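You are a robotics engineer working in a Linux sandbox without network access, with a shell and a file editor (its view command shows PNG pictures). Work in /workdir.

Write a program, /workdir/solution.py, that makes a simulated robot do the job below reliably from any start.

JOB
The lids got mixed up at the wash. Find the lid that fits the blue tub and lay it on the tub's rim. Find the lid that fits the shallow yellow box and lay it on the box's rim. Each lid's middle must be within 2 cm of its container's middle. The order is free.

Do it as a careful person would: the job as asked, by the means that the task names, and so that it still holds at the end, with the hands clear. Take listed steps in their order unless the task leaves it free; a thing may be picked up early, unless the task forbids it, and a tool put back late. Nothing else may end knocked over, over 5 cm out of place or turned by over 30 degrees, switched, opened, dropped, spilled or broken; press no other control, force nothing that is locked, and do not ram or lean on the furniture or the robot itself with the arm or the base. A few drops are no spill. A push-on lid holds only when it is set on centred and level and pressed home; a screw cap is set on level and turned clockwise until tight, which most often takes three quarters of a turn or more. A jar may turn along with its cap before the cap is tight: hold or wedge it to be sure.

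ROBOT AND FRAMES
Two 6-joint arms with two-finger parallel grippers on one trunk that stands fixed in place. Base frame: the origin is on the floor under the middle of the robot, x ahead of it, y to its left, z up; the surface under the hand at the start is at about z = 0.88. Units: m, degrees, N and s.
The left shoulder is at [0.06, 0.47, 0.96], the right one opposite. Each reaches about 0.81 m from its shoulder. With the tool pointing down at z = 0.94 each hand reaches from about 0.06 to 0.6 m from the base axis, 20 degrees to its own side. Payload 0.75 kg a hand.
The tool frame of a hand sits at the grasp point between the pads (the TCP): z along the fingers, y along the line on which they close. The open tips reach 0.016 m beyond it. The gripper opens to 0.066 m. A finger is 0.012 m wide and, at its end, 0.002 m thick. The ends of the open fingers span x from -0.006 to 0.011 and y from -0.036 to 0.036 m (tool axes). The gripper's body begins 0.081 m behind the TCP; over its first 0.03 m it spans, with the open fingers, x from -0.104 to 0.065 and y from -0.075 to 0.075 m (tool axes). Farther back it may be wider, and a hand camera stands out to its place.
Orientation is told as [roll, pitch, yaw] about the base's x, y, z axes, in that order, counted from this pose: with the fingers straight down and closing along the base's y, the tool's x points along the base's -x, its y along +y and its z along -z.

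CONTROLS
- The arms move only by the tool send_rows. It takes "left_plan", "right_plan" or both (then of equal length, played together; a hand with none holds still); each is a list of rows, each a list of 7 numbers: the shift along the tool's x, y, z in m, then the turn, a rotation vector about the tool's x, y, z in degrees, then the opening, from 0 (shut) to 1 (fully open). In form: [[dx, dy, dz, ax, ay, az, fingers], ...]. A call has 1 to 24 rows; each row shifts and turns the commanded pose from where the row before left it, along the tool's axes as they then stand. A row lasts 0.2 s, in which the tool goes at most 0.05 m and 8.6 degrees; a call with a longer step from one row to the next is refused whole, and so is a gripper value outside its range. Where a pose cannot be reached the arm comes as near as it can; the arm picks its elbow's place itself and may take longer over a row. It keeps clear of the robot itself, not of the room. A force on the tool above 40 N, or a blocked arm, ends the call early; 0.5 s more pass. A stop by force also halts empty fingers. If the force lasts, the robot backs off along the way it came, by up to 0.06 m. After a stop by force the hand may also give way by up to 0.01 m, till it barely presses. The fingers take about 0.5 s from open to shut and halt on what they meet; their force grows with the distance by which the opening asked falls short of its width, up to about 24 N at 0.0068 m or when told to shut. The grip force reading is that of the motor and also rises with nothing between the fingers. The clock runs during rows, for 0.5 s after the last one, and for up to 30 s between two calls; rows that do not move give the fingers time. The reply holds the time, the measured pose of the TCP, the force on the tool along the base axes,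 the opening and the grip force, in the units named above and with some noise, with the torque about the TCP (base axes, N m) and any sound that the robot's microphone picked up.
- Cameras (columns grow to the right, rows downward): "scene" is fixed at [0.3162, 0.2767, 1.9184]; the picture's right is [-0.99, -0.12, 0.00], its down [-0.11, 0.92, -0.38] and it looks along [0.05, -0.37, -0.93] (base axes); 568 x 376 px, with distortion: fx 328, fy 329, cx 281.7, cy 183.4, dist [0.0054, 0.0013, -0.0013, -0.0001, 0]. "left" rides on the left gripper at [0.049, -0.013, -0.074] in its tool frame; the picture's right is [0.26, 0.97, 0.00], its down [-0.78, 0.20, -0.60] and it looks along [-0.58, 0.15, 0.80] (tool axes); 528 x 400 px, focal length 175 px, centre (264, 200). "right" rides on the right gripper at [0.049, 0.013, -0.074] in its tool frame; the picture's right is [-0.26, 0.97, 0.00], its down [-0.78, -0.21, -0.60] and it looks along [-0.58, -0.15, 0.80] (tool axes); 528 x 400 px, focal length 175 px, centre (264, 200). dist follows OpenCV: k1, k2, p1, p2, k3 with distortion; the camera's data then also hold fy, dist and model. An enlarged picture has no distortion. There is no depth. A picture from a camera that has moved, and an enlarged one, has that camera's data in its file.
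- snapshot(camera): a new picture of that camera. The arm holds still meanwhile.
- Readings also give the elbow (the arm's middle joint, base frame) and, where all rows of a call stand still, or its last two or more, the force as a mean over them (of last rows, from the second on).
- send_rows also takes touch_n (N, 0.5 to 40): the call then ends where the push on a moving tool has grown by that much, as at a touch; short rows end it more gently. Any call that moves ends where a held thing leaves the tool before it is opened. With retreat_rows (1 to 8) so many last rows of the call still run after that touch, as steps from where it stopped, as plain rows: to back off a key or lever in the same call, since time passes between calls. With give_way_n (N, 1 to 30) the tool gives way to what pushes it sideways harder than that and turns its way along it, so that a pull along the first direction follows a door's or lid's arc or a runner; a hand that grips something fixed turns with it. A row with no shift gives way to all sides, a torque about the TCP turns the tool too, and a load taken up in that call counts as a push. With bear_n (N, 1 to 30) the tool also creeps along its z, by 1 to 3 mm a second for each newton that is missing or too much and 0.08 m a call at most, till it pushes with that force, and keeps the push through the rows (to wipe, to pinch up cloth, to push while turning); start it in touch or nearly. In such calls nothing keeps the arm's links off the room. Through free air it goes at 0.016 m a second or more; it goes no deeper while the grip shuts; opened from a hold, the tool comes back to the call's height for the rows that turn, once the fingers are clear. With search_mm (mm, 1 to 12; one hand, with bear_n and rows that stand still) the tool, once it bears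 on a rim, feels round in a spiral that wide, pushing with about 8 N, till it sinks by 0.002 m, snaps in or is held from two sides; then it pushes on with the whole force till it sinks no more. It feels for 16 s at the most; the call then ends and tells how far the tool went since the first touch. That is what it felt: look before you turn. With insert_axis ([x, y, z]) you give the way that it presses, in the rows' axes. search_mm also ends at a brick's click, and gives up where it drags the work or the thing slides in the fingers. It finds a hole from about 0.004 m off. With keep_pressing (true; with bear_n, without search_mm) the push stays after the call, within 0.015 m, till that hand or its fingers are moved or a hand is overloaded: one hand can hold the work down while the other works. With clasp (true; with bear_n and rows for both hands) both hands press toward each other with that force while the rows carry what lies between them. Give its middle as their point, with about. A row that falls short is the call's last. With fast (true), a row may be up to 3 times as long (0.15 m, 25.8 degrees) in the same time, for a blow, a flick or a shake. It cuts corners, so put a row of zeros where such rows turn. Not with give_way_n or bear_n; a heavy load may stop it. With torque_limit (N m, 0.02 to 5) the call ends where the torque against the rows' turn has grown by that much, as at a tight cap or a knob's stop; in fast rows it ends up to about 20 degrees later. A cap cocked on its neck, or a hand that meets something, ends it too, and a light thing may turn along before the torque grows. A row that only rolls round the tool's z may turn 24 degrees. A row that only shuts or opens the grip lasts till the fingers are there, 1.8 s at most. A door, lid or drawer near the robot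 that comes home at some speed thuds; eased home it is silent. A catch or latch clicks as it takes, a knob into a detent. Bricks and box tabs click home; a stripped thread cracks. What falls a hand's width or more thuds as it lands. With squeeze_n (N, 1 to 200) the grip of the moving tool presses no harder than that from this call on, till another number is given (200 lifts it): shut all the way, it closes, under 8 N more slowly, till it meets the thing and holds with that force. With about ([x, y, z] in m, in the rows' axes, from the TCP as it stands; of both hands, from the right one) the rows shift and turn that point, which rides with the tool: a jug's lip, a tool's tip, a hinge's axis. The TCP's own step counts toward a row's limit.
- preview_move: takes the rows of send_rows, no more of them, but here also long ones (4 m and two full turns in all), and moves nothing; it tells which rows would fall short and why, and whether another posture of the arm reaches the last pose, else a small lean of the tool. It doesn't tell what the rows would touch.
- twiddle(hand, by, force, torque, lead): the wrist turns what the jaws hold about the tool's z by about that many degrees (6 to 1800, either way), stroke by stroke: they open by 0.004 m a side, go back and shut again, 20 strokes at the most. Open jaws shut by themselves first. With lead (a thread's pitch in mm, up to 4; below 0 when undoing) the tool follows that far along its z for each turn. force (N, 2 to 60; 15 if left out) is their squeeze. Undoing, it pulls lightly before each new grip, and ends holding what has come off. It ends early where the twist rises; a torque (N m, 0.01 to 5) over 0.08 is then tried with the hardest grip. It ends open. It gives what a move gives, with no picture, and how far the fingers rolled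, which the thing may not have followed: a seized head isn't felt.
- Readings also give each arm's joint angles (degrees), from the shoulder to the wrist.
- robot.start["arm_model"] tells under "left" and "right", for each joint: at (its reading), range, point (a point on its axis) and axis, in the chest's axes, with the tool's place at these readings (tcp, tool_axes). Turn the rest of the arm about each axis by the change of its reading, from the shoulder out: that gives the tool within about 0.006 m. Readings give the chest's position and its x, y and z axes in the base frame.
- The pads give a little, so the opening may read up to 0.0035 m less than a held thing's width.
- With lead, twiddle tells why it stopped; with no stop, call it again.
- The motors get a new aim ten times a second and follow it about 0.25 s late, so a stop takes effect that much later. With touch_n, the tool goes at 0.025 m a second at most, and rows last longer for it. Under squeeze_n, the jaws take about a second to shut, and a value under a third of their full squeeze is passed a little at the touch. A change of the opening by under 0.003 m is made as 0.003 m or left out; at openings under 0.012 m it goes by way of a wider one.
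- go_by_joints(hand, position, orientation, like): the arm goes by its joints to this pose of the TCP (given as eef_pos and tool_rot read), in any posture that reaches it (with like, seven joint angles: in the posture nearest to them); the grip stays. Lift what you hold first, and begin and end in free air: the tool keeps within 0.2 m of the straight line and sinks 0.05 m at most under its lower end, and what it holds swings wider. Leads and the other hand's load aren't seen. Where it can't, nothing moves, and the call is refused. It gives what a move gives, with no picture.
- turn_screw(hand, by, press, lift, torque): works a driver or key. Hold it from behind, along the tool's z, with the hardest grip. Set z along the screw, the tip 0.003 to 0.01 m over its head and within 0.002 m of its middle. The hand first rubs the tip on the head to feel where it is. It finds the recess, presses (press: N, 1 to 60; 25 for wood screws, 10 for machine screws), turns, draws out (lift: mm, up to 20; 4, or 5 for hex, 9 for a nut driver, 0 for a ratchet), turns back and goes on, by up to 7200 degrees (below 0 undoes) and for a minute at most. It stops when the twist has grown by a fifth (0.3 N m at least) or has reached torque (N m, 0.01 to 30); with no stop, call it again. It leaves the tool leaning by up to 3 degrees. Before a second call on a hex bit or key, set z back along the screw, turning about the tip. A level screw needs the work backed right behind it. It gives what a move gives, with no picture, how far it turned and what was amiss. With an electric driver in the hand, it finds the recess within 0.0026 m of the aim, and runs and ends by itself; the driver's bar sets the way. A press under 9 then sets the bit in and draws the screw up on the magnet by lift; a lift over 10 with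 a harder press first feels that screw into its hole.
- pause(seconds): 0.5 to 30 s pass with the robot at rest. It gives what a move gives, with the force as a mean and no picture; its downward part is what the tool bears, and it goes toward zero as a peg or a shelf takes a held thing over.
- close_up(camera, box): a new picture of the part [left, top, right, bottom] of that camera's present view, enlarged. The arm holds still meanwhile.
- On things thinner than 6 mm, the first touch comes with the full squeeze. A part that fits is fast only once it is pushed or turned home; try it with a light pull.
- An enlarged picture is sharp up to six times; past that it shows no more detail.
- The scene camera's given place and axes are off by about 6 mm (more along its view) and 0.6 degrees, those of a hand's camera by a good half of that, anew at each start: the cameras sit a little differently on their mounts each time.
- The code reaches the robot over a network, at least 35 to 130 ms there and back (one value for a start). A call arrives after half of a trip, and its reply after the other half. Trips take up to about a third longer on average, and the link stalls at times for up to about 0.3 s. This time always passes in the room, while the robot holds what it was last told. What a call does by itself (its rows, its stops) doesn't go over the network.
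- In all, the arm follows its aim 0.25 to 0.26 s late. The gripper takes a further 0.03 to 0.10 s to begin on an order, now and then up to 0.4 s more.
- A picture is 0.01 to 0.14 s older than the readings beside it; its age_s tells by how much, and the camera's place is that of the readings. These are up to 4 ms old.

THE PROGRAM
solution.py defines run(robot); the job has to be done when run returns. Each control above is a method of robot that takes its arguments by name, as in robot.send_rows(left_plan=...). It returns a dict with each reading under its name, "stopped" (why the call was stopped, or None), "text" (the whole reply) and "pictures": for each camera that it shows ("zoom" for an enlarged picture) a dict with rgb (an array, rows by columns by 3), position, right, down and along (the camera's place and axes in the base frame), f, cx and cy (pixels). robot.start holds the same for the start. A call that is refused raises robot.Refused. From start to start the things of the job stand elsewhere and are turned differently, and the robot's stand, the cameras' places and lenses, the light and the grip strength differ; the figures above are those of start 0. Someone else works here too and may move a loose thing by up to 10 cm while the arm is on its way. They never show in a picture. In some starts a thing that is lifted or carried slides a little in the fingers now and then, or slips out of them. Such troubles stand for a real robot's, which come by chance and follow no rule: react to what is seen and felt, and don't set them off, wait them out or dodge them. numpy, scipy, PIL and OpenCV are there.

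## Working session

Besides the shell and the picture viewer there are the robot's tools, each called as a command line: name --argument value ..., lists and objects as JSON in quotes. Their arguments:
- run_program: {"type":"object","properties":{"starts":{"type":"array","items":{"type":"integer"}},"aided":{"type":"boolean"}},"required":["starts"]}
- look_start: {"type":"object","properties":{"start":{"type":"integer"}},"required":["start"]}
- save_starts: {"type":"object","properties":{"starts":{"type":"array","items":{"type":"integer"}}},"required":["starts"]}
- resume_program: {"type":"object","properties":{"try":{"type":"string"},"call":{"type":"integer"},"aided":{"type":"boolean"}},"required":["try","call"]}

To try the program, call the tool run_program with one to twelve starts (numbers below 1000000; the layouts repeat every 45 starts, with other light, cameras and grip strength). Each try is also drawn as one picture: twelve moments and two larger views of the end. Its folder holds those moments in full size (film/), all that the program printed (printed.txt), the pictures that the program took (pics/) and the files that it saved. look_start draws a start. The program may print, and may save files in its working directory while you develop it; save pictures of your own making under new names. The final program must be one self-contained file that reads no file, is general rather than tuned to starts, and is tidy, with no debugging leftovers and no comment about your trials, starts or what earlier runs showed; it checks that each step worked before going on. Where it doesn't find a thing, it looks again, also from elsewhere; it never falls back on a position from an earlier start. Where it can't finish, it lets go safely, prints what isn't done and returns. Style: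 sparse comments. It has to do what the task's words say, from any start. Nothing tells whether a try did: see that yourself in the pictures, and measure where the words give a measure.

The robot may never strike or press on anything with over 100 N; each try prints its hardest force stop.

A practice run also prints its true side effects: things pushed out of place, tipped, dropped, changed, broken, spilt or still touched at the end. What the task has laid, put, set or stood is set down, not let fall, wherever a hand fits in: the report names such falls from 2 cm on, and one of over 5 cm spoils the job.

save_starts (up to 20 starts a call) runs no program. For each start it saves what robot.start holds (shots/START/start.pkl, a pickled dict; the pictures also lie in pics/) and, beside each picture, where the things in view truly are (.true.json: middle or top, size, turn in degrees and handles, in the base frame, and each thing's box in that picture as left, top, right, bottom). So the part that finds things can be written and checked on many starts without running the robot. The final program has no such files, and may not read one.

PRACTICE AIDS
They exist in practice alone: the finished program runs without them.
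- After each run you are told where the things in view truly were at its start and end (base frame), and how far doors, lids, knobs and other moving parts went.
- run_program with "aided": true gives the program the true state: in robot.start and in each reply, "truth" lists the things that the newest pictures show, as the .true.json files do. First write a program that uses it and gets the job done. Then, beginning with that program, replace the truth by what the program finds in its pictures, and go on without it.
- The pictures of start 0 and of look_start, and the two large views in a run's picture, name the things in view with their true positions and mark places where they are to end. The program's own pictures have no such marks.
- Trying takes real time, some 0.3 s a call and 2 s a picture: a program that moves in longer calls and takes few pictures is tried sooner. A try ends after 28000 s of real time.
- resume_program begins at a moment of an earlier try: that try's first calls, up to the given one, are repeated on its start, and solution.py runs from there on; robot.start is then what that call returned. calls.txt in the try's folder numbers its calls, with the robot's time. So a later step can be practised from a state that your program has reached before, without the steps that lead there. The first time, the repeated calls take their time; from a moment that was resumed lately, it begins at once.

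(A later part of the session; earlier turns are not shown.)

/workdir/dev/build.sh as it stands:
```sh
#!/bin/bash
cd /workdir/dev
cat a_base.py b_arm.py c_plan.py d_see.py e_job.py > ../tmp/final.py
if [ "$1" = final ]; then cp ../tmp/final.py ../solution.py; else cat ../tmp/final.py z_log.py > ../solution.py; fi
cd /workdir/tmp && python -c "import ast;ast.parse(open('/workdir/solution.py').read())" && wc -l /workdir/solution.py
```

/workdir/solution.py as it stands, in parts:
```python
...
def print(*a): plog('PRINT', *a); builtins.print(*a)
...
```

run_program --starts '[529,34,574,619,575,620]' --aided true

```text
start 529: the program ran to its end; ended at 172 s after 145 calls; force stops 0; side effects: none; picture: runs/048_start529/film.png
truly, at the start (base frame, m): blue tub lid middle [0.42, 0.22, 1.009], turned -180.0 degrees; blue tub middle [0.479, 0.074, 0.908], turned -59.0 degrees; yellow food box lid middle [0.48, -0.45, 1.009], turned 90.0 degrees; yellow food box middle [0.56, -0.22, 1.006], turned 180.0 degrees; sugar pot middle [0.42, 0.22, 0.942], turned 90.0 degrees; mixing bowl middle [0.56, -0.22, 0.935], turned 90.0 degrees; measuring cup middle [0.48, -0.45, 0.943], turned 90.0 degrees; calculator equals key middle [0.62, 0.087, 0.899], slid to -0.0 (shut 0.0, open 0.002); calculator divide key middle [0.625, 0.11, 0.899], slid to -0.0 (shut 0.0, open 0.002); mug middle [0.617, 0.216, 0.936], turned -85.0 degrees; calculator zero key middle [0.63, 0.134, 0.899], slid to -0.0 (shut 0.0, open 0.002); calculator plus key middle [0.643, 0.082, 0.899], slid to -0.0 (shut 0.0, open 0.002); calculator clear key middle [0.635, 0.157, 0.899], slid to -0.0 (shut 0.0, open 0.002); calculator three key middle [0.648, 0.106, 0.899],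 slid to -0.0 (shut 0.0, open 0.002); calculator two key middle [0.653, 0.129, 0.899], slid to -0.0 (shut 0.0, open 0.002)
truly, at the end (base frame, m): blue tub lid middle [0.479, 0.074, 0.936], turned -59.0 degrees; blue tub middle [0.479, 0.074, 0.908], turned -59.0 degrees; yellow food box lid middle [0.56, -0.218, 1.022], turned -180.0 degrees; yellow food box middle [0.56, -0.22, 1.006], turned -180.0 degrees; sugar pot lid middle [0.42, -0.698, 0.915], turned 90.0 degrees; measuring cup middle [0.48, -0.45, 0.943], turned 90.0 degrees
truly, parts that move: calculator equals key slides from 0 (shut) to 2 (open) mm: -0 at the start, -0 to -0 on the way, -0 at the end; calculator divide key slides from 0 (shut) to 2 (open) mm: -0 at the start, -0 to -0 on the way, -0 at the end; calculator zero key slides from 0 (shut) to 2 (open) mm: -0 at the start, -0 to -0 on the way, -0 at the end; calculator plus key slides from 0 (shut) to 2 (open) mm: -0 at the start, -0 to -0 on the way, -0 at the end; calculator clear key slides from 0 (shut) to 2 (open) mm: -0 at the start, -0 to -0 on the way, -0 at the end; calculator three key slides from 0 (shut) to 2 (open) mm: -0 at the start, -0 to -0 on the way, -0 at the end; calculator two key slides from 0 (shut) to 2 (open) mm: -0 at the start, -0 to -0 on the way, -0 at the end; calculator one key slides from 0 (shut) to 2 (open) mm: -0 at the start, -0 to -0 on the way, -0 at the end

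start 34: the program ran to its end; ended at 169 s after 155 calls; force stops 0; side effects: none; picture: runs/048_start34/film.png
truly, at the start (base frame, m): blue tub lid middle [0.42, 0.22, 1.009], turned -180.0 degrees; blue tub middle [0.479, 0.074, 0.908], turned -59.0 degrees; yellow food box lid middle [0.48, -0.45, 1.009], turned 90.0 degrees; yellow food box middle [0.56, -0.22, 1.006], turned -180.0 degrees; sugar pot middle [0.42, 0.22, 0.942], turned 90.0 degrees; mixing bowl middle [0.56, -0.22, 0.935], turned 90.0 degrees; measuring cup middle [0.48, -0.45, 0.943], turned 90.0 degrees; calculator equals key middle [0.62, 0.087, 0.899], slid to -0.0 (shut 0.0, open 0.002); calculator divide key middle [0.625, 0.111, 0.899], slid to -0.0 (shut 0.0, open 0.002); mug middle [0.617, 0.217, 0.936], turned -85.0 degrees; calculator zero key middle [0.63, 0.134, 0.899], slid to -0.0 (shut 0.0, open 0.002); calculator plus key middle [0.643, 0.082, 0.899], slid to -0.0 (shut 0.0, open 0.002); calculator clear key middle [0.635, 0.158, 0.899], slid to -0.0 (shut 0.0, open 0.002); calculator three key middle [0.648, 0.106, 0.899], slid to -0.0 (shut 0.0, open 0.002); calculator two key middle [0.653, 0.129, 0.899], slid to -0.0 (shut 0.0, open 0.002)
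truly, at the end (base frame, m): blue tub lid middle [0.476, 0.069, 0.938], turned -59.0 degrees; blue tub middle [0.479, 0.074, 0.908], turned -59.0 degrees; yellow food box lid middle [0.56, -0.218, 1.022], turned -179.0 degrees; yellow food box middle [0.56, -0.22, 1.006], turned -180.0 degrees; sugar pot lid middle [0.42, -0.698, 0.915], turned 90.0 degrees; measuring cup middle [0.48, -0.45, 0.943], turned 90.0 degrees
truly, parts that move: calculator equals key slides from 0 (shut) to 2 (open) mm: -0 at the start, -0 to -0 on the way, -0 at the end; calculator divide key slides from 0 (shut) to 2 (open) mm: -0 at the start, -0 to -0 on the way, -0 at the end; calculator zero key slides from 0 (shut) to 2 (open) mm: -0 at the start, -0 to -0 on the way, -0 at the end; calculator plus key slides from 0 (shut) to 2 (open) mm: -0 at the start, -0 to -0 on the way, -0 at the end; calculator clear key slides from 0 (shut) to 2 (open) mm: -0 at the start, -0 to -0 on the way, -0 at the end; calculator three key slides from 0 (shut) to 2 (open) mm: -0 at the start, -0 to -0 on the way, -0 at the end; calculator two key slides from 0 (shut) to 2 (open) mm: -0 at the start, -0 to -0 on the way, -0 at the end; calculator one key slides from 0 (shut) to 2 (open) mm: -0 at the start, -0 to -0 on the way, -0 at the end

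start 574: the program ran to its end; ended at 171 s after 145 calls; force stops 0; side effects: none; picture: runs/048_start574/film.png
truly, at the start (base frame, m): blue tub lid middle [0.42, 0.22, 1.009], turned -180.0 degrees; blue tub middle [0.479, 0.074, 0.908], turned -59.0 degrees; yellow food box lid middle [0.48, -0.45, 1.009], turned 90.0 degrees; yellow food box middle [0.56, -0.22, 1.006], turned 180.0 degrees; sugar pot middle [0.42, 0.22, 0.942], turned 90.0 degrees; mixing bowl middle [0.56, -0.22, 0.935], turned 90.0 degrees; measuring cup middle [0.48, -0.45, 0.943], turned 90.0 degrees; calculator equals key middle [0.62, 0.087, 0.899], slid to -0.0 (shut 0.0, open 0.002); calculator divide key middle [0.625, 0.11, 0.899], slid to -0.0 (shut 0.0, open 0.002); mug middle [0.617, 0.216, 0.936], turned -85.0 degrees; calculator zero key middle [0.63, 0.134, 0.899], slid to -0.0 (shut 0.0, open 0.002); calculator plus key middle [0.643, 0.082, 0.899], slid to -0.0 (shut 0.0, open 0.002); calculator clear key middle [0.635, 0.157, 0.899], slid to -0.0 (shut 0.0, open 0.002); calculator three key middle [0.648, 0.106, 0.899], slid to -0.0 (shut 0.0, open 0.002); calculator two key middle [0.653, 0.129, 0.899], slid to -0.0 (shut 0.0, open 0.002)
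truly, at the end (base frame, m): blue tub lid middle [0.482, 0.072, 0.936], turned -59.0 degrees; blue tub middle [0.48, 0.074, 0.908], turned -59.0 degrees; yellow food box lid middle [0.559, -0.218, 1.022], turned -179.0 degrees; yellow food box middle [0.56, -0.22, 1.006], turned 180.0 degrees; sugar pot lid middle [0.42, -0.698, 0.915], turned 90.0 degrees; measuring cup middle [0.48, -0.45, 0.943], turned 90.0 degrees
truly, parts that move: calculator equals key slides from 0 (shut) to 2 (open) mm: -0 at the start, -0 to -0 on the way, -0 at the end; calculator divide key slides from 0 (shut) to 2 (open) mm: -0 at the start, -0 to -0 on the way, -0 at the end; calculator zero key slides from 0 (shut) to 2 (open) mm: -0 at the start, -0 to -0 on the way, -0 at the end; calculator plus key slides from 0 (shut) to 2 (open) mm: -0 at the start, -0 to -0 on the way, -0 at the end; calculator clear key slides from 0 (shut) to 2 (open) mm: -0 at the start, -0 to -0 on the way, -0 at the end; calculator three key slides from 0 (shut) to 2 (open) mm: -0 at the start, -0 to -0 on the way, -0 at the end; calculator two key slides from 0 (shut) to 2 (open) mm: -0 at the start, -0 to -0 on the way, -0 at the end; calculator one key slides from 0 (shut) to 2 (open) mm: -0 at the start, -0 to -0 on the way, -0 at the end

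start 619: the program ran to its end; ended at 158 s after 146 calls; force stops 0; side effects: none; picture: runs/048_start619/film.png
truly, at the start (base frame, m): blue tub lid middle [0.42, 0.22, 1.009], turned -180.0 degrees; blue tub middle [0.479, 0.074, 0.908], turned -59.0 degrees; yellow food box lid middle [0.48, -0.45, 1.009], turned 90.0 degrees; yellow food box middle [0.56, -0.22, 1.006], turned 180.0 degrees; sugar pot middle [0.42, 0.22, 0.942], turned 90.0 degrees; mixing bowl middle [0.56, -0.22, 0.935], turned 90.0 degrees; measuring cup middle [0.48, -0.45, 0.943], turned 90.0 degrees; mug middle [0.617, 0.216, 0.936], turned -85.0 degrees; top counter drawer middle [0.543, 0.449, 0.744], slid to 0.0 (shut 0.0, open 0.46)
truly, at the end (base frame, m): blue tub lid middle [0.479, 0.074, 0.936], turned 120.0 degrees; yellow food box lid middle [0.56, -0.217, 1.022], turned -179.0 degrees; yellow food box middle [0.56, -0.22, 1.006], turned -180.0 degrees; sugar pot lid middle [0.42, -0.698, 0.915], turned 90.0 degrees; measuring cup middle [0.48, -0.45, 0.943], turned 90.0 degrees
truly, parts that move: top counter drawer slides from 0 (shut) to 460 (open) mm: 0 at the start, 0 to 0 on the way, 0 at the end; calculator equals key slides from 0 (shut) to 2 (open) mm: -0 at the start, -0 to -0 on the way, -0 at the end; calculator divide key slides from 0 (shut) to 2 (open) mm: -0 at the start, -0 to -0 on the way, -0 at the end; calculator plus key slides from 0 (shut) to 2 (open) mm: -0 at the start, -0 to -0 on the way, -0 at the end; calculator zero key slides from 0 (shut) to 2 (open) mm: -0 at the start, -0 to -0 on the way, -0 at the end; calculator three key slides from 0 (shut) to 2 (open) mm: -0 at the start, -0 to -0 on the way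, -0 at the end; calculator clear key slides from 0 (shut) to 2 (open) mm: -0 at the start, -0 to -0 on the way, -0 at the end; calculator minus key slides from 0 (shut) to 2 (open) mm: -0 at the start, -0 to -0 on the way, -0 at the end

start 575: the program ran to its end; ended at 175 s after 157 calls; force stops 0; side effects: none; picture: runs/048_start575/film.png
truly, at the start (base frame, m): blue tub lid middle [0.42, 0.27, 1.009], turned -180.0 degrees; blue tub middle [0.381, 0.13, 0.908], turned -78.0 degrees; yellow food box lid middle [0.48, -0.4, 1.009], turned 90.0 degrees; yellow food box middle [0.56, -0.17, 1.006], turned 180.0 degrees; sugar pot middle [0.42, 0.27, 0.942], turned 90.0 degrees; mixing bowl middle [0.56, -0.17, 0.935], turned 90.0 degrees; measuring cup middle [0.48, -0.4, 0.943], turned 90.0 degrees; calculator equals key middle [0.62, 0.137, 0.899], slid to -0.0 (shut 0.0, open 0.002); calculator divide key middle [0.625, 0.16, 0.899], slid to -0.0 (shut 0.0, open 0.002); calculator zero key middle [0.63, 0.184, 0.899], slid to -0.0 (shut 0.0, open 0.002); mug middle [0.617, 0.266, 0.936], turned -85.0 degrees; calculator plus key middle [0.643, 0.132, 0.899], slid to -0.0 (shut 0.0, open 0.002); calculator clear key middle [0.635, 0.207, 0.899], slid to -0.0 (shut 0.0, open 0.002); calculator three key middle [0.648, 0.156, 0.899], slid to -0.0 (shut 0.0, open 0.002)
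truly, at the end (base frame, m): blue tub lid middle [0.382, 0.129, 0.936], turned -80.0 degrees; blue tub middle [0.383, 0.13, 0.908], turned -78.0 degrees; yellow food box lid middle [0.559, -0.174, 1.022], turned 180.0 degrees; yellow food box middle [0.56, -0.17, 1.006], turned 180.0 degrees; sugar pot lid middle [0.475, -0.6, 0.915], turned 90.0 degrees; measuring cup middle [0.48, -0.4, 0.943], turned 90.0 degrees
truly, parts that move: calculator equals key slides from 0 (shut) to 2 (open) mm: -0 at the start, -0 to -0 on the way, -0 at the end; calculator divide key slides from 0 (shut) to 2 (open) mm: -0 at the start, -0 to -0 on the way, -0 at the end; calculator zero key slides from 0 (shut) to 2 (open) mm: -0 at the start, -0 to -0 on the way, -0 at the end; calculator plus key slides from 0 (shut) to 2 (open) mm: -0 at the start, -0 to -0 on the way, -0 at the end; calculator clear key slides from 0 (shut) to 2 (open) mm: -0 at the start, -0 to -0 on the way, -0 at the end; calculator three key slides from 0 (shut) to 2 (open) mm: -0 at the start, -0 to -0 on the way, -0 at the end; calculator one key slides from 0 (shut) to 2 (open) mm: -0 at the start, -0 to -0 on the way, -0 at the end; calculator two key slides from 0 (shut) to 2 (open) mm: -0 at the start, -0 to -0 on the way, -0 at the end

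start 620: the program ran to its end; ended at 172 s after 152 calls; force stops 0; side effects: none; picture: runs/048_start620/film.png
truly, at the start (base frame, m): blue tub lid middle [0.42, 0.27, 1.009], turned -180.0 degrees; blue tub middle [0.381, 0.13, 0.908], turned -78.0 degrees; yellow food box lid middle [0.48, -0.4, 1.009], turned 90.0 degrees; yellow food box middle [0.56, -0.17, 1.006], turned 180.0 degrees; sugar pot middle [0.42, 0.27, 0.942], turned 90.0 degrees; mixing bowl middle [0.56, -0.17, 0.935], turned 90.0 degrees; measuring cup middle [0.48, -0.4, 0.943], turned 90.0 degrees; calculator equals key middle [0.62, 0.137, 0.899], slid to -0.0 (shut 0.0, open 0.002); mug middle [0.617, 0.266, 0.936], turned -85.0 degrees; calculator plus key middle [0.643, 0.132, 0.899], slid to -0.0 (shut 0.0, open 0.002)
truly, at the end (base frame, m): blue tub lid middle [0.385, 0.131, 0.936], turned -78.0 degrees; blue tub middle [0.383, 0.13, 0.908], turned -78.0 degrees; yellow food box lid middle [0.56, -0.173, 1.022], turned -180.0 degrees; yellow food box middle [0.56, -0.17, 1.006], turned -180.0 degrees; sugar pot lid middle [0.475, -0.6, 0.915], turned 90.0 degrees; measuring cup middle [0.48, -0.4, 0.943], turned 90.0 degrees
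truly, parts that move: calculator equals key slides from 0 (shut) to 2 (open) mm: -0 at the start, -0 to -0 on the way, -0 at the end; calculator plus key slides from 0 (shut) to 2 (open) mm: -0 at the start, -0 to -0 on the way, -0 at the end; calculator one key slides from 0 (shut) to 2 (open) mm: -0 at the start, -0 to -0 on the way, -0 at the end; calculator two key slides from 0 (shut) to 2 (open) mm: -0 at the start, -0 to -0 on the way, -0 at the end; calculator three key slides from 0 (shut) to 2 (open) mm: -0 at the start, -0 to -0 on the way, -0 at the end; calculator four key slides from 0 (shut) to 2 (open) mm: -0 at the start, -0 to -0 on the way, -0 at the end; calculator five key slides from 0 (shut) to 2 (open) mm: -0 at the start, -0 to -0 on the way, -0 at the end; calculator six key slides from 0 (shut) to 2 (open) mm: -0 at the start, -0 to -0 on the way, -0 at the end
```

```bash
cd /workdir/runs; for d in 048_*; do echo "== $d"; grep -E "END|PRINT|NOTE|REFUSED|SOUND|CHANGED|BAD|shut" $d/log.txt | cut -c1-190; done; cd ../dev; ./build.sh final; awk 'length>120{print FILENAME": "FNR}' ../solution.py; python - <<'E'
import ast,re
s=open('/workdir/solution.py').read()
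t=ast.parse(s)
L=s.split('\n')
for n in t.body:
    if isinstance(n,(ast.FunctionDef,ast.ClassDef)):
        k=min([n.lineno]+[d.lineno for d in n.decorator_list])-1
        if not(L[k-1]=='' and L[k-2]=='' and L[k-3]!=''): print('blank lines before',n.name)
        e=n.end_lineno
        if e<len(L)-1 and not(L[e]=='' and L[e+1]==''): print('blank lines after',n.name)
names=set()
for n in ast.walk(t):
    if isinstance(n,(ast.FunctionDef,ast.ClassDef)): names.add(n.name)
    if isinstance(n,ast.Assign):
        for x in n.targets:
            if isinstance(x,ast.Name) and x.id.isupper(): names.add(x.id)
    if isinstance(n,(ast.Import,ast.ImportFrom)):
        for a in n.names: names.add(a.asname or a.name)
print('unused',[n for n in sorted(names) if len(re.findall(r'\b'+re.escape(n)+r'\b',s))<2 and not n.startswith('__')])
print(re.findall(r'open\(|truth|pickle|imwrite|\.save',s))
E
```

```text
== 048_start34
  shut attempt/bring/take left w 0.0068 E [ 6.2 -6.4 -1.4] 0.8 t 41.5
  #17 aim/seen_past blub s0.00 u0.00 BAD  moved [0. 0. 0.] 0.0 err [12. -4.  0.] 
  #19 aim/seen_past blub s0.00 u0.00 BAD  moved [0. 0. 0.] 0.0 err [ 9. -7. -2.] 
NOTE attempt/miss/withdraw None [('left hand out of reach, approached as far as the arm can', 'row 2 (row 2: joint 5, 6 at its end (1 is at the shoulder); short by 0.013 m and')] 68.6
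  #26 miss blub s0.28 u0.31 BAD  moved [-0.3 -3.2  5.1] 0.1 err [-16. -25.   9.] rel [  2. -34.   7.] y1 t3 c [479.  74. 936.]
  shut attempt/push right w 0.0 E [7.1 1.8 5.9] 4.0 t 79.9
  #31 miss blub s0.29 u0.33 BAD  moved [ 0.1 -0.2  6.5] 0.4 err [ 8. -9. 11.] rel [ 3. -5.  6.] y0 t2 c [479.  74. 936.]
  #32 miss/follow blub s0.00 u0.00 BAD  moved [0. 0. 0.] 0.0 err [ 9. -7. -2.] rel [ 3. -5.  6.] y0 t2 c [479.  74. 936.]
  #32 miss/follow blub s0.00 u0.00 BAD  moved [0. 0. 0.] 0.0 err [ 9. -7. -2.] rel [ 3. -5.  6.] y0 t2 c [479.  74. 936.]
  shut attempt/bring/take right w 0.0068 E [12.6  0.4  1.1] 1.4 t 120.2
  #51 miss yely s0.28 u0.32 BAD  moved [-1.4 -1.3  3. ] 0.2 err [-22.  -4.  14.] rel [ -1. -31.   6.] y0 t2 c [ 560. -220. 1022.]
  shut attempt/push right w 0.0 E [-2.7 -0.8  0.1] 3.3 t 151.2
  #57 miss yely s0.27 u0.29 BAD  moved [-0.8 -1.9 -0.8] 0.1 err [ 8. -3. 10.] rel [-2.  0.  4.] y1 t0 c [ 560. -220. 1022.]
  #59 unfinished/miss blub s0.34 u0.38 BAD  moved [-0.9 -0.5  6.4] 0.8 err [ 8. -9. 10.] rel [ 3. -5.  6.] y0 t2 c [479.  74. 936.]
  #60 unfinished/miss/follow blub s0.00 u0.00 BAD  moved [0. 0. 0.] 0.0 err [ 9. -7. -2.] rel [ 3. -5.  6.] y0 t2 c [479.  74. 936.]
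  #60 unfinished/miss/follow blub s0.00 u0.00 BAD  moved [0. 0. 0.] 0.0 err [ 9. -7. -2.] rel [ 3. -5.  6.] y0 t2 c [479.  74. 936.]
  #61 unfinished/miss yely s0.27 u0.34 BAD  moved [-3.3  4.  13.2] 0.1 err [ 7.  3. 24.] rel [-2.  0.  4.] y1 t0 c [ 560. -220. 1022.]
END 166.1 rel [ 3. -5.  6.] y0 t2 c [479.  74. 936.] | rel [-2.  0.  4.] y1 t0 c [ 560. -220. 1022.]
== 048_start529
  shut attempt/bring/take left w 0.007 E [ 3.9 11.9 -1.2] 1.7 t 36.5
  #24 miss blub s0.29 u0.37 BAD  moved [-3.4 -0.6  8.9] 0.1 err [-22.  -5.  15.] rel [ -0. -22.   7.] y-1 t3 c [479.  74. 936.]
  shut attempt/push right w 0.0 E [-8.8  7.8  1.7] 3.9 t 78.5
  #29 miss blub s0.28 u0.36 BAD  moved [-3.8  0.2  8.3] 0.1 err [-4.  6. 14.] rel [0. 0. 4.] y0 t0 c [479.  74. 936.]
  shut attempt/bring/take right w 0.007 E [  5.1 -14.1  -7.5] 0.7 t 119.9
  #49 miss yely s0.27 u0.31 BAD  moved [-1.2 -2.4  2. ] 0.7 err [-33.   3.   2.] rel [ -2. -30.   6.] y0 t2 c [ 560. -220. 1022.]
  shut attempt/push right w 0.0 E [14.6  7.4  4.1] 3.4 t 154.0
  #54 miss yely s0.26 u0.32 BAD  moved [-3.3  4.   9.6] 0.2 err [-5. 11. 10.] rel [-2.  0.  4.] y0 t0 c [ 560. -220. 1022.]
  #56 unfinished/miss blub s0.29 u0.37 BAD  moved [-3.7  0.   8.1] 0.2 err [-4.  6. 14.] rel [0. 0. 4.] y0 t0 c [479.  74. 936.]
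  #58 unfinished/miss yely s0.25 u0.31 BAD  moved [-3.7  6.9  9.3] 0.2 err [-5. 14. 10.] rel [-2.  0.  4.] y0 t0 c [ 560. -220. 1022.]
END 168.7 rel [0. 0. 4.] y0 t0 c [479.  74. 936.] | rel [-2.  0.  4.] y0 t0 c [ 560. -220. 1022.]
== 048_start574
  shut attempt/bring/take left w 0.007 E [-3.  -8.1  1.2] 1.3 t 38.7
  #24 miss blub s0.26 u0.29 BAD  moved [ 1.3 -6.2  2.4] 0.1 err [-17. -31.   8.] rel [  4. -33.   7.] y0 t3 c [479.  74. 936.]
  shut attempt/push right w 0.0 E [-0.8 10.   0.5] 4.4 t 78.3
  #29 miss blub s0.27 u0.33 BAD  moved [-3.  -0.2 11.9] 0.1 err [ 6. -8. 18.] rel [3. 1. 4.] y0 t0 c [480.  74. 936.]
  shut attempt/bring/take right w 0.007 E [ 1.2 -5.1  3.2] 0.9 t 119.2
  #49 miss yely s0.27 u0.30 BAD  moved [ 2.1 -0.   3.3] 0.2 err [-25.  -6.  10.] rel [ -1. -33.   6.] y0 t2 c [ 560. -220. 1022.]
  shut attempt/push right w 0.0 E [-4.9 -0.6 -0.1] 3.3 t 152.4
  #55 miss yely s0.28 u0.30 BAD  moved [2.5 0.1 3.8] 0.1 err [ 8. -4. 10.] rel [-2. -1.  4.] y1 t0 c [ 560. -220. 1022.]
  #57 unfinished/miss blub s0.26 u0.32 BAD  moved [-2.8 -0.4 11.3] 0.1 err [ 6. -8. 17.] rel [3. 1. 4.] y0 t0 c [480.  74. 936.]
  #59 unfinished/miss yely s0.27 u0.34 BAD  moved [-3.6  3.2 12.1] 0.1 err [ 2. -1. 19.] rel [-2. -1.  4.] y1 t0 c [ 560. -220. 1022.]
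END 168.1 rel [3. 1. 4.] y0 t0 c [480.  74. 936.] | rel [-2. -1.  4.] y1 t0 c [ 560. -220. 1022.]
== 048_start575
  shut attempt/bring/take left w 0.0068 E [ 5.8 10.6  3.8] 5.1 t 41.7
  #24 miss blub s0.28 u0.31 BAD  moved [-2.3  4.9  3.4] 0.5 err [-28.  -1.   9.] rel [ -0. -25.   7.] y-1 t3 c [381. 130. 936.]
  shut attempt/push left w 0.0 E [ 0.4  4.9 -6. ] 4.7 t 81.9
  #30 miss blub s0.26 u0.28 BAD  moved [ 1.1  5.2 -1.1] 0.1 err [-3.  4.  5.] rel [ 1. -1.  4.] y-2 t0 c [383. 130. 936.]
  #31 miss/follow blub s0.00 u0.00 BAD  moved [0. 0. 0.] 0.0 err [-4. -1.  0.] rel [ 1. -1.  4.] y-2 t0 c [383. 130. 936.]
  #31 miss/follow blub s0.00 u0.00 BAD  moved [0. 0. 0.] 0.0 err [-4. -1.  0.] rel [ 1. -1.  4.] y-2 t0 c [383. 130. 936.]
  shut attempt/bring/take right w 0.0068 E [-6.8 -4.5 11. ] 4.0 t 123.8
  #50 miss yely s0.32 u0.36 BAD  moved [2.1 1.9 3.5] 0.4 err [-31.   1.   4.] rel [  4. -30.   6.] y0 t2 c [ 560. -170. 1022.]
  shut attempt/push right w 0.0 E [ 6.8 -8.2 11.2] 2.8 t 156.2
  #56 miss yely s0.32 u0.37 BAD  moved [-2.6  7.   8.3] 0.0 err [-4.  3.  9.] rel [ 4. -1.  4.] y0 t0 c [ 560. -170. 1022.]
  #58 unfinished/miss blub s0.26 u0.29 BAD  moved [ 0.   4.6 -0.9] 0.2 err [-3.  3.  5.] rel [ 1. -1.  4.] y-2 t0 c [383. 130. 936.]
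  #59 unfinished/miss/follow blub s0.00 u0.00 BAD  moved [0. 0. 0.] 0.0 err [-4. -1.  0.] rel [ 1. -1.  4.] y-2 t0 c [383. 130. 936.]
  #59 unfinished/miss/follow blub s0.00 u0.00 BAD  moved [0. 0. 0.] 0.0 err [-4. -1.  0.] rel [ 1. -1.  4.] y-2 t0 c [383. 130. 936.]
  #60 unfinished/miss yely s0.32 u0.38 BAD  moved [-3.5  7.2  9.4] 0.0 err [-4.  3. 10.] rel [ 4. -1.  4.] y0 t0 c [ 560. -170. 1022.]
END 171.2 rel [ 1. -1.  4.] y-2 t0 c [383. 130. 936.] | rel [ 4. -1.  4.] y0 t0 c [ 560. -170. 1022.]
== 048_start619
  shut attempt/bring/take right w 0.0067 E [-17.2  15.   -0.7] 2.0 t 37.0
  #24 miss blub s0.28 u0.31 BAD  moved [-6.8  3.6  5.7] 0.7 err [-32. -14.  12.] rel [ -2. -25.   7.] y0 t3 c [479.  74. 936.]
  shut attempt/push right w 0.0 E [ 0.9 -9.1 -9.5] 3.0 t 71.9
  #30 miss blub s0.25 u0.27 BAD  moved [ 0.3  3.2 -2.9] 0.1 err [-6. -4.  3.] rel [0. 0. 4.] y-1 t0 c [479.  74. 936.]
  #31 miss/follow blub s0.00 u0.00 BAD  moved [0. 0. 0.] 0.0 err [-7. -7.  0.] rel [0. 0. 4.] y-1 t0 c [479.  74. 936.]
  #31 miss/follow blub s0.00 u0.00 BAD  moved [0. 0. 0.] 0.0 err [-7. -7.  0.] rel [0. 0. 4.] y-1 t0 c [479.  74. 936.]
  shut attempt/bring/take right w 0.0069 E [-5.8  1.2 -0.4] 0.9 t 109.4
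  #50 miss yely s0.30 u0.33 BAD  moved [-1.3  0.6  3.3] 1.0 err [-41.  -7.  11.] rel [ -2. -32.   6.] y0 t2 c [ 560. -220. 1022.]
  shut attempt/push right w 0.0 E [12.7  0.4 -4.3] 3.4 t 140.8
  #56 miss yely s0.29 u0.32 BAD  moved [ 2.2 -2.1 -0.4] 0.2 err [-6. -6.  7.] rel [-3.  0.  4.] y1 t0 c [ 560. -220. 1022.]
  #57 miss/follow yely s0.00 u0.00 BAD  moved [0. 0. 0.] 0.0 err [-7. -8.  1.] rel [-3.  0.  4.] y1 t0 c [ 560. -220. 1022.]
  #57 miss/follow yely s0.00 u0.00 BAD  moved [0. 0. 0.] 0.0 err [-7. -8.  1.] rel [-3.  0.  4.] y1 t0 c [ 560. -220. 1022.]
  #58 unfinished/miss blub s0.24 u0.26 BAD  moved [-1.1  5.3 -2.5] 0.2 err [-7. -1.  3.] rel [0. 0. 4.] y-1 t0 c [479.  74. 936.]
  #59 unfinished/miss/follow blub s0.00 u0.00 BAD  moved [0. 0. 0.] 0.0 err [-7. -7.  0.] rel [0. 0. 4.] y-1 t0 c [479.  74. 936.]
  #59 unfinished/miss/follow blub s0.00 u0.00 BAD  moved [0. 0. 0.] 0.0 err [-7. -7.  0.] rel [0. 0. 4.] y-1 t0 c [479.  74. 936.]
  #60 unfinished/miss yely s0.28 u0.31 BAD  moved [ 1.6 -2.1 -0.6] 0.1 err [-6. -6.  7.] rel [-3.  0.  4.] y1 t0 c [ 560. -220. 1022.]
  #61 unfinished/miss/follow yely s0.00 u0.00 BAD  moved [0. 0. 0.] 0.0 err [-7. -8.  1.] rel [-3.  0.  4.] y1 t0 c [ 560. -220. 1022.]
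  #61 unfinished/miss/follow yely s0.00 u0.00 BAD  moved [0. 0. 0.] 0.0 err [-7. -8.  1.] rel [-3.  0.  4.] y1 t0 c [ 560. -220. 1022.]
END 155.1 rel [0. 0. 4.] y-1 t0 c [479.  74. 936.] | rel [-3.  0.  4.] y1 t0 c [ 560. -220. 1022.]
== 048_start620
  shut attempt/bring/take left w 0.007 E [-0.9  9.5 20.1] 5.3 t 36.6
NOTE attempt/bring/aim None [('left hand out of reach, approached as far as the arm can', 'row 4 (row 4: joint 5 at its end (1 is at the shoulder); short by 0.012 m and 0.')] 52.6
  #24 miss blub s0.25 u0.27 BAD  moved [ 4.9 -3.8  0. ] 0.3 err [-11. -30.   6.] rel [ -1. -27.   7.] y0 t3 c [381. 130. 936.]
  shut attempt/push left w 0.0 E [  3.1 -23.   -3. ] 6.0 t 78.2
  #29 miss blub s0.22 u0.24 BAD  moved [-4.  -5.4 -0.7] 0.3 err [  7. -25.   5.] rel [-1.  2.  4.] y0 t0 c [383. 130. 936.]
  shut attempt/bring/take right w 0.007 E [ 0.4 14.5 31.1] 3.8 t 119.7
  #49 miss yely s0.27 u0.31 BAD  moved [-2.1  5.3  5.2] 0.7 err [-26. -14.  15.] rel [  3. -37.   6.] y0 t2 c [ 560. -170. 1022.]
  shut attempt/push right w 0.0 E [ -8.5 -22.6   6. ] 2.8 t 152.0
  #55 miss yely s0.27 u0.30 BAD  moved [ 2.4 -4.5 -0.5] 0.1 err [ 14. -25.  10.] rel [3. 0. 4.] y0 t0 c [ 560. -170. 1022.]
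  #57 unfinished/miss blub s0.21 u0.23 BAD  moved [-4.9 -5.6 -0.7] 0.3 err [  7. -25.   5.] rel [-1.  2.  4.] y0 t0 c [383. 130. 936.]
  #59 unfinished/miss yely s0.27 u0.30 BAD  moved [ 1.5 -4.4 -0.4] 0.0 err [ 14. -25.  10.] rel [3. 0. 4.] y0 t0 c [ 560. -170. 1022.]
END 167.9 rel [-1.  2.  4.] y0 t0 c [383. 130. 936.] | rel [3. 0. 4.] y0 t0 c [ 560. -170. 1022.]
1237 /workdir/solution.py
unused []
[]
```

View /workdir/runs/048_start529/film.png

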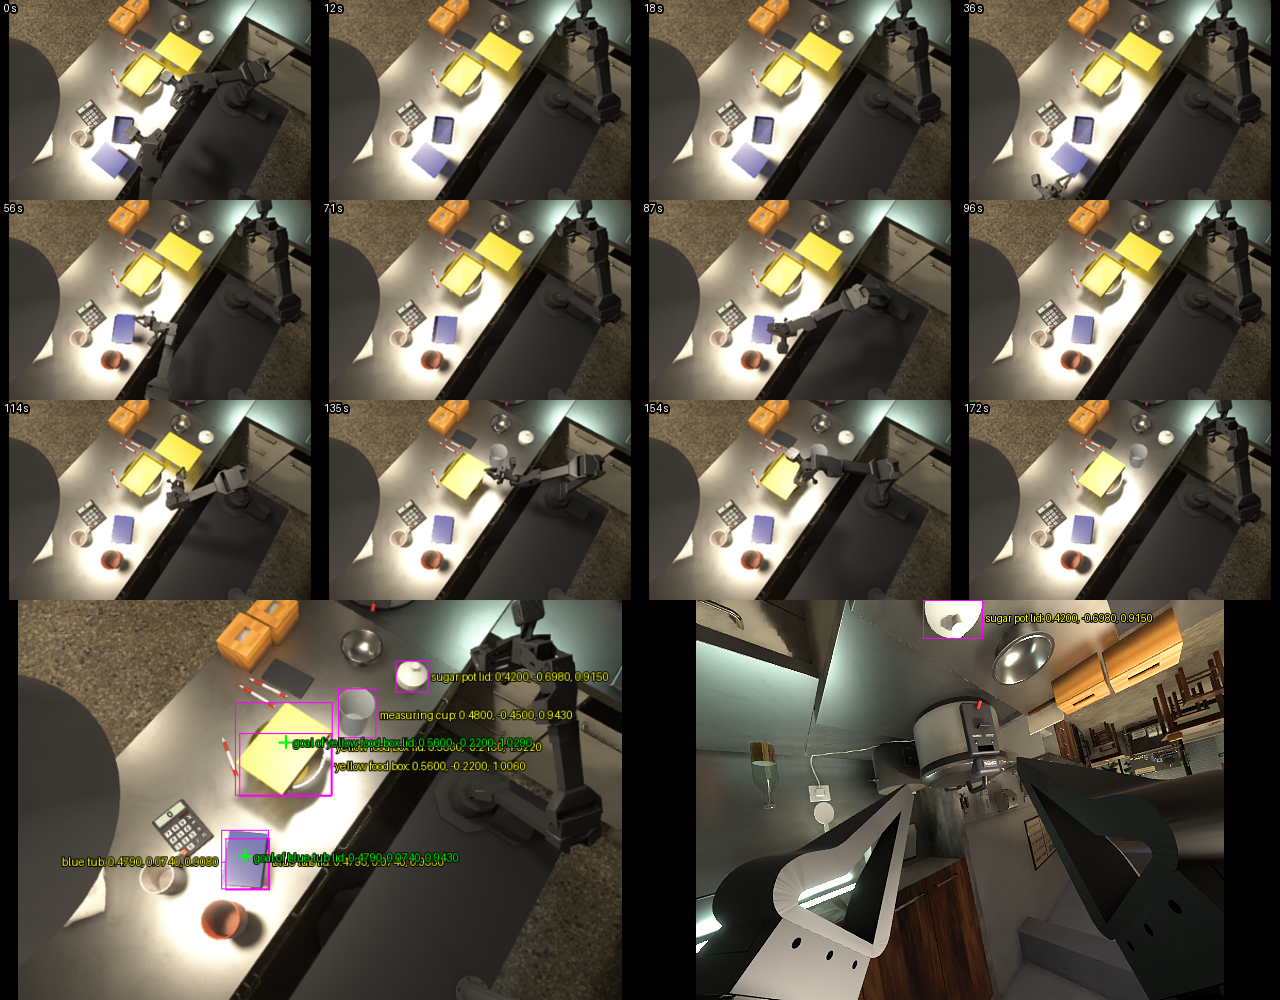

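```bash
cd /workdir; cp solution.py tmp/final_049.py; tail -22 solution.py; ls runs | grep -E "start9[0-4][0-9]$"
```

```text
                if lid in self.laid and self.miss(container, lid) < TOLERANCE and lid.pose.tilt < TIPPED:
                    continue
            left.append((container, lid))
        return left


def run(robot):
    job = Job(robot)
    left = job.pairs
    for convincing in CONVINCING:
        for container, lid in left:
            try:
                job.attempt(container, lid, convincing)
            except job.mishaps as mishap:
                print(f'{container.name}: {mishap}')
        left = job.unfinished()
        if not left:
            break
    with suppress(*job.mishaps):
        job.withdraw()
    for container, _ in left:
        print(f'Not done: the lid does not lie centred on the {container.name}.')
```

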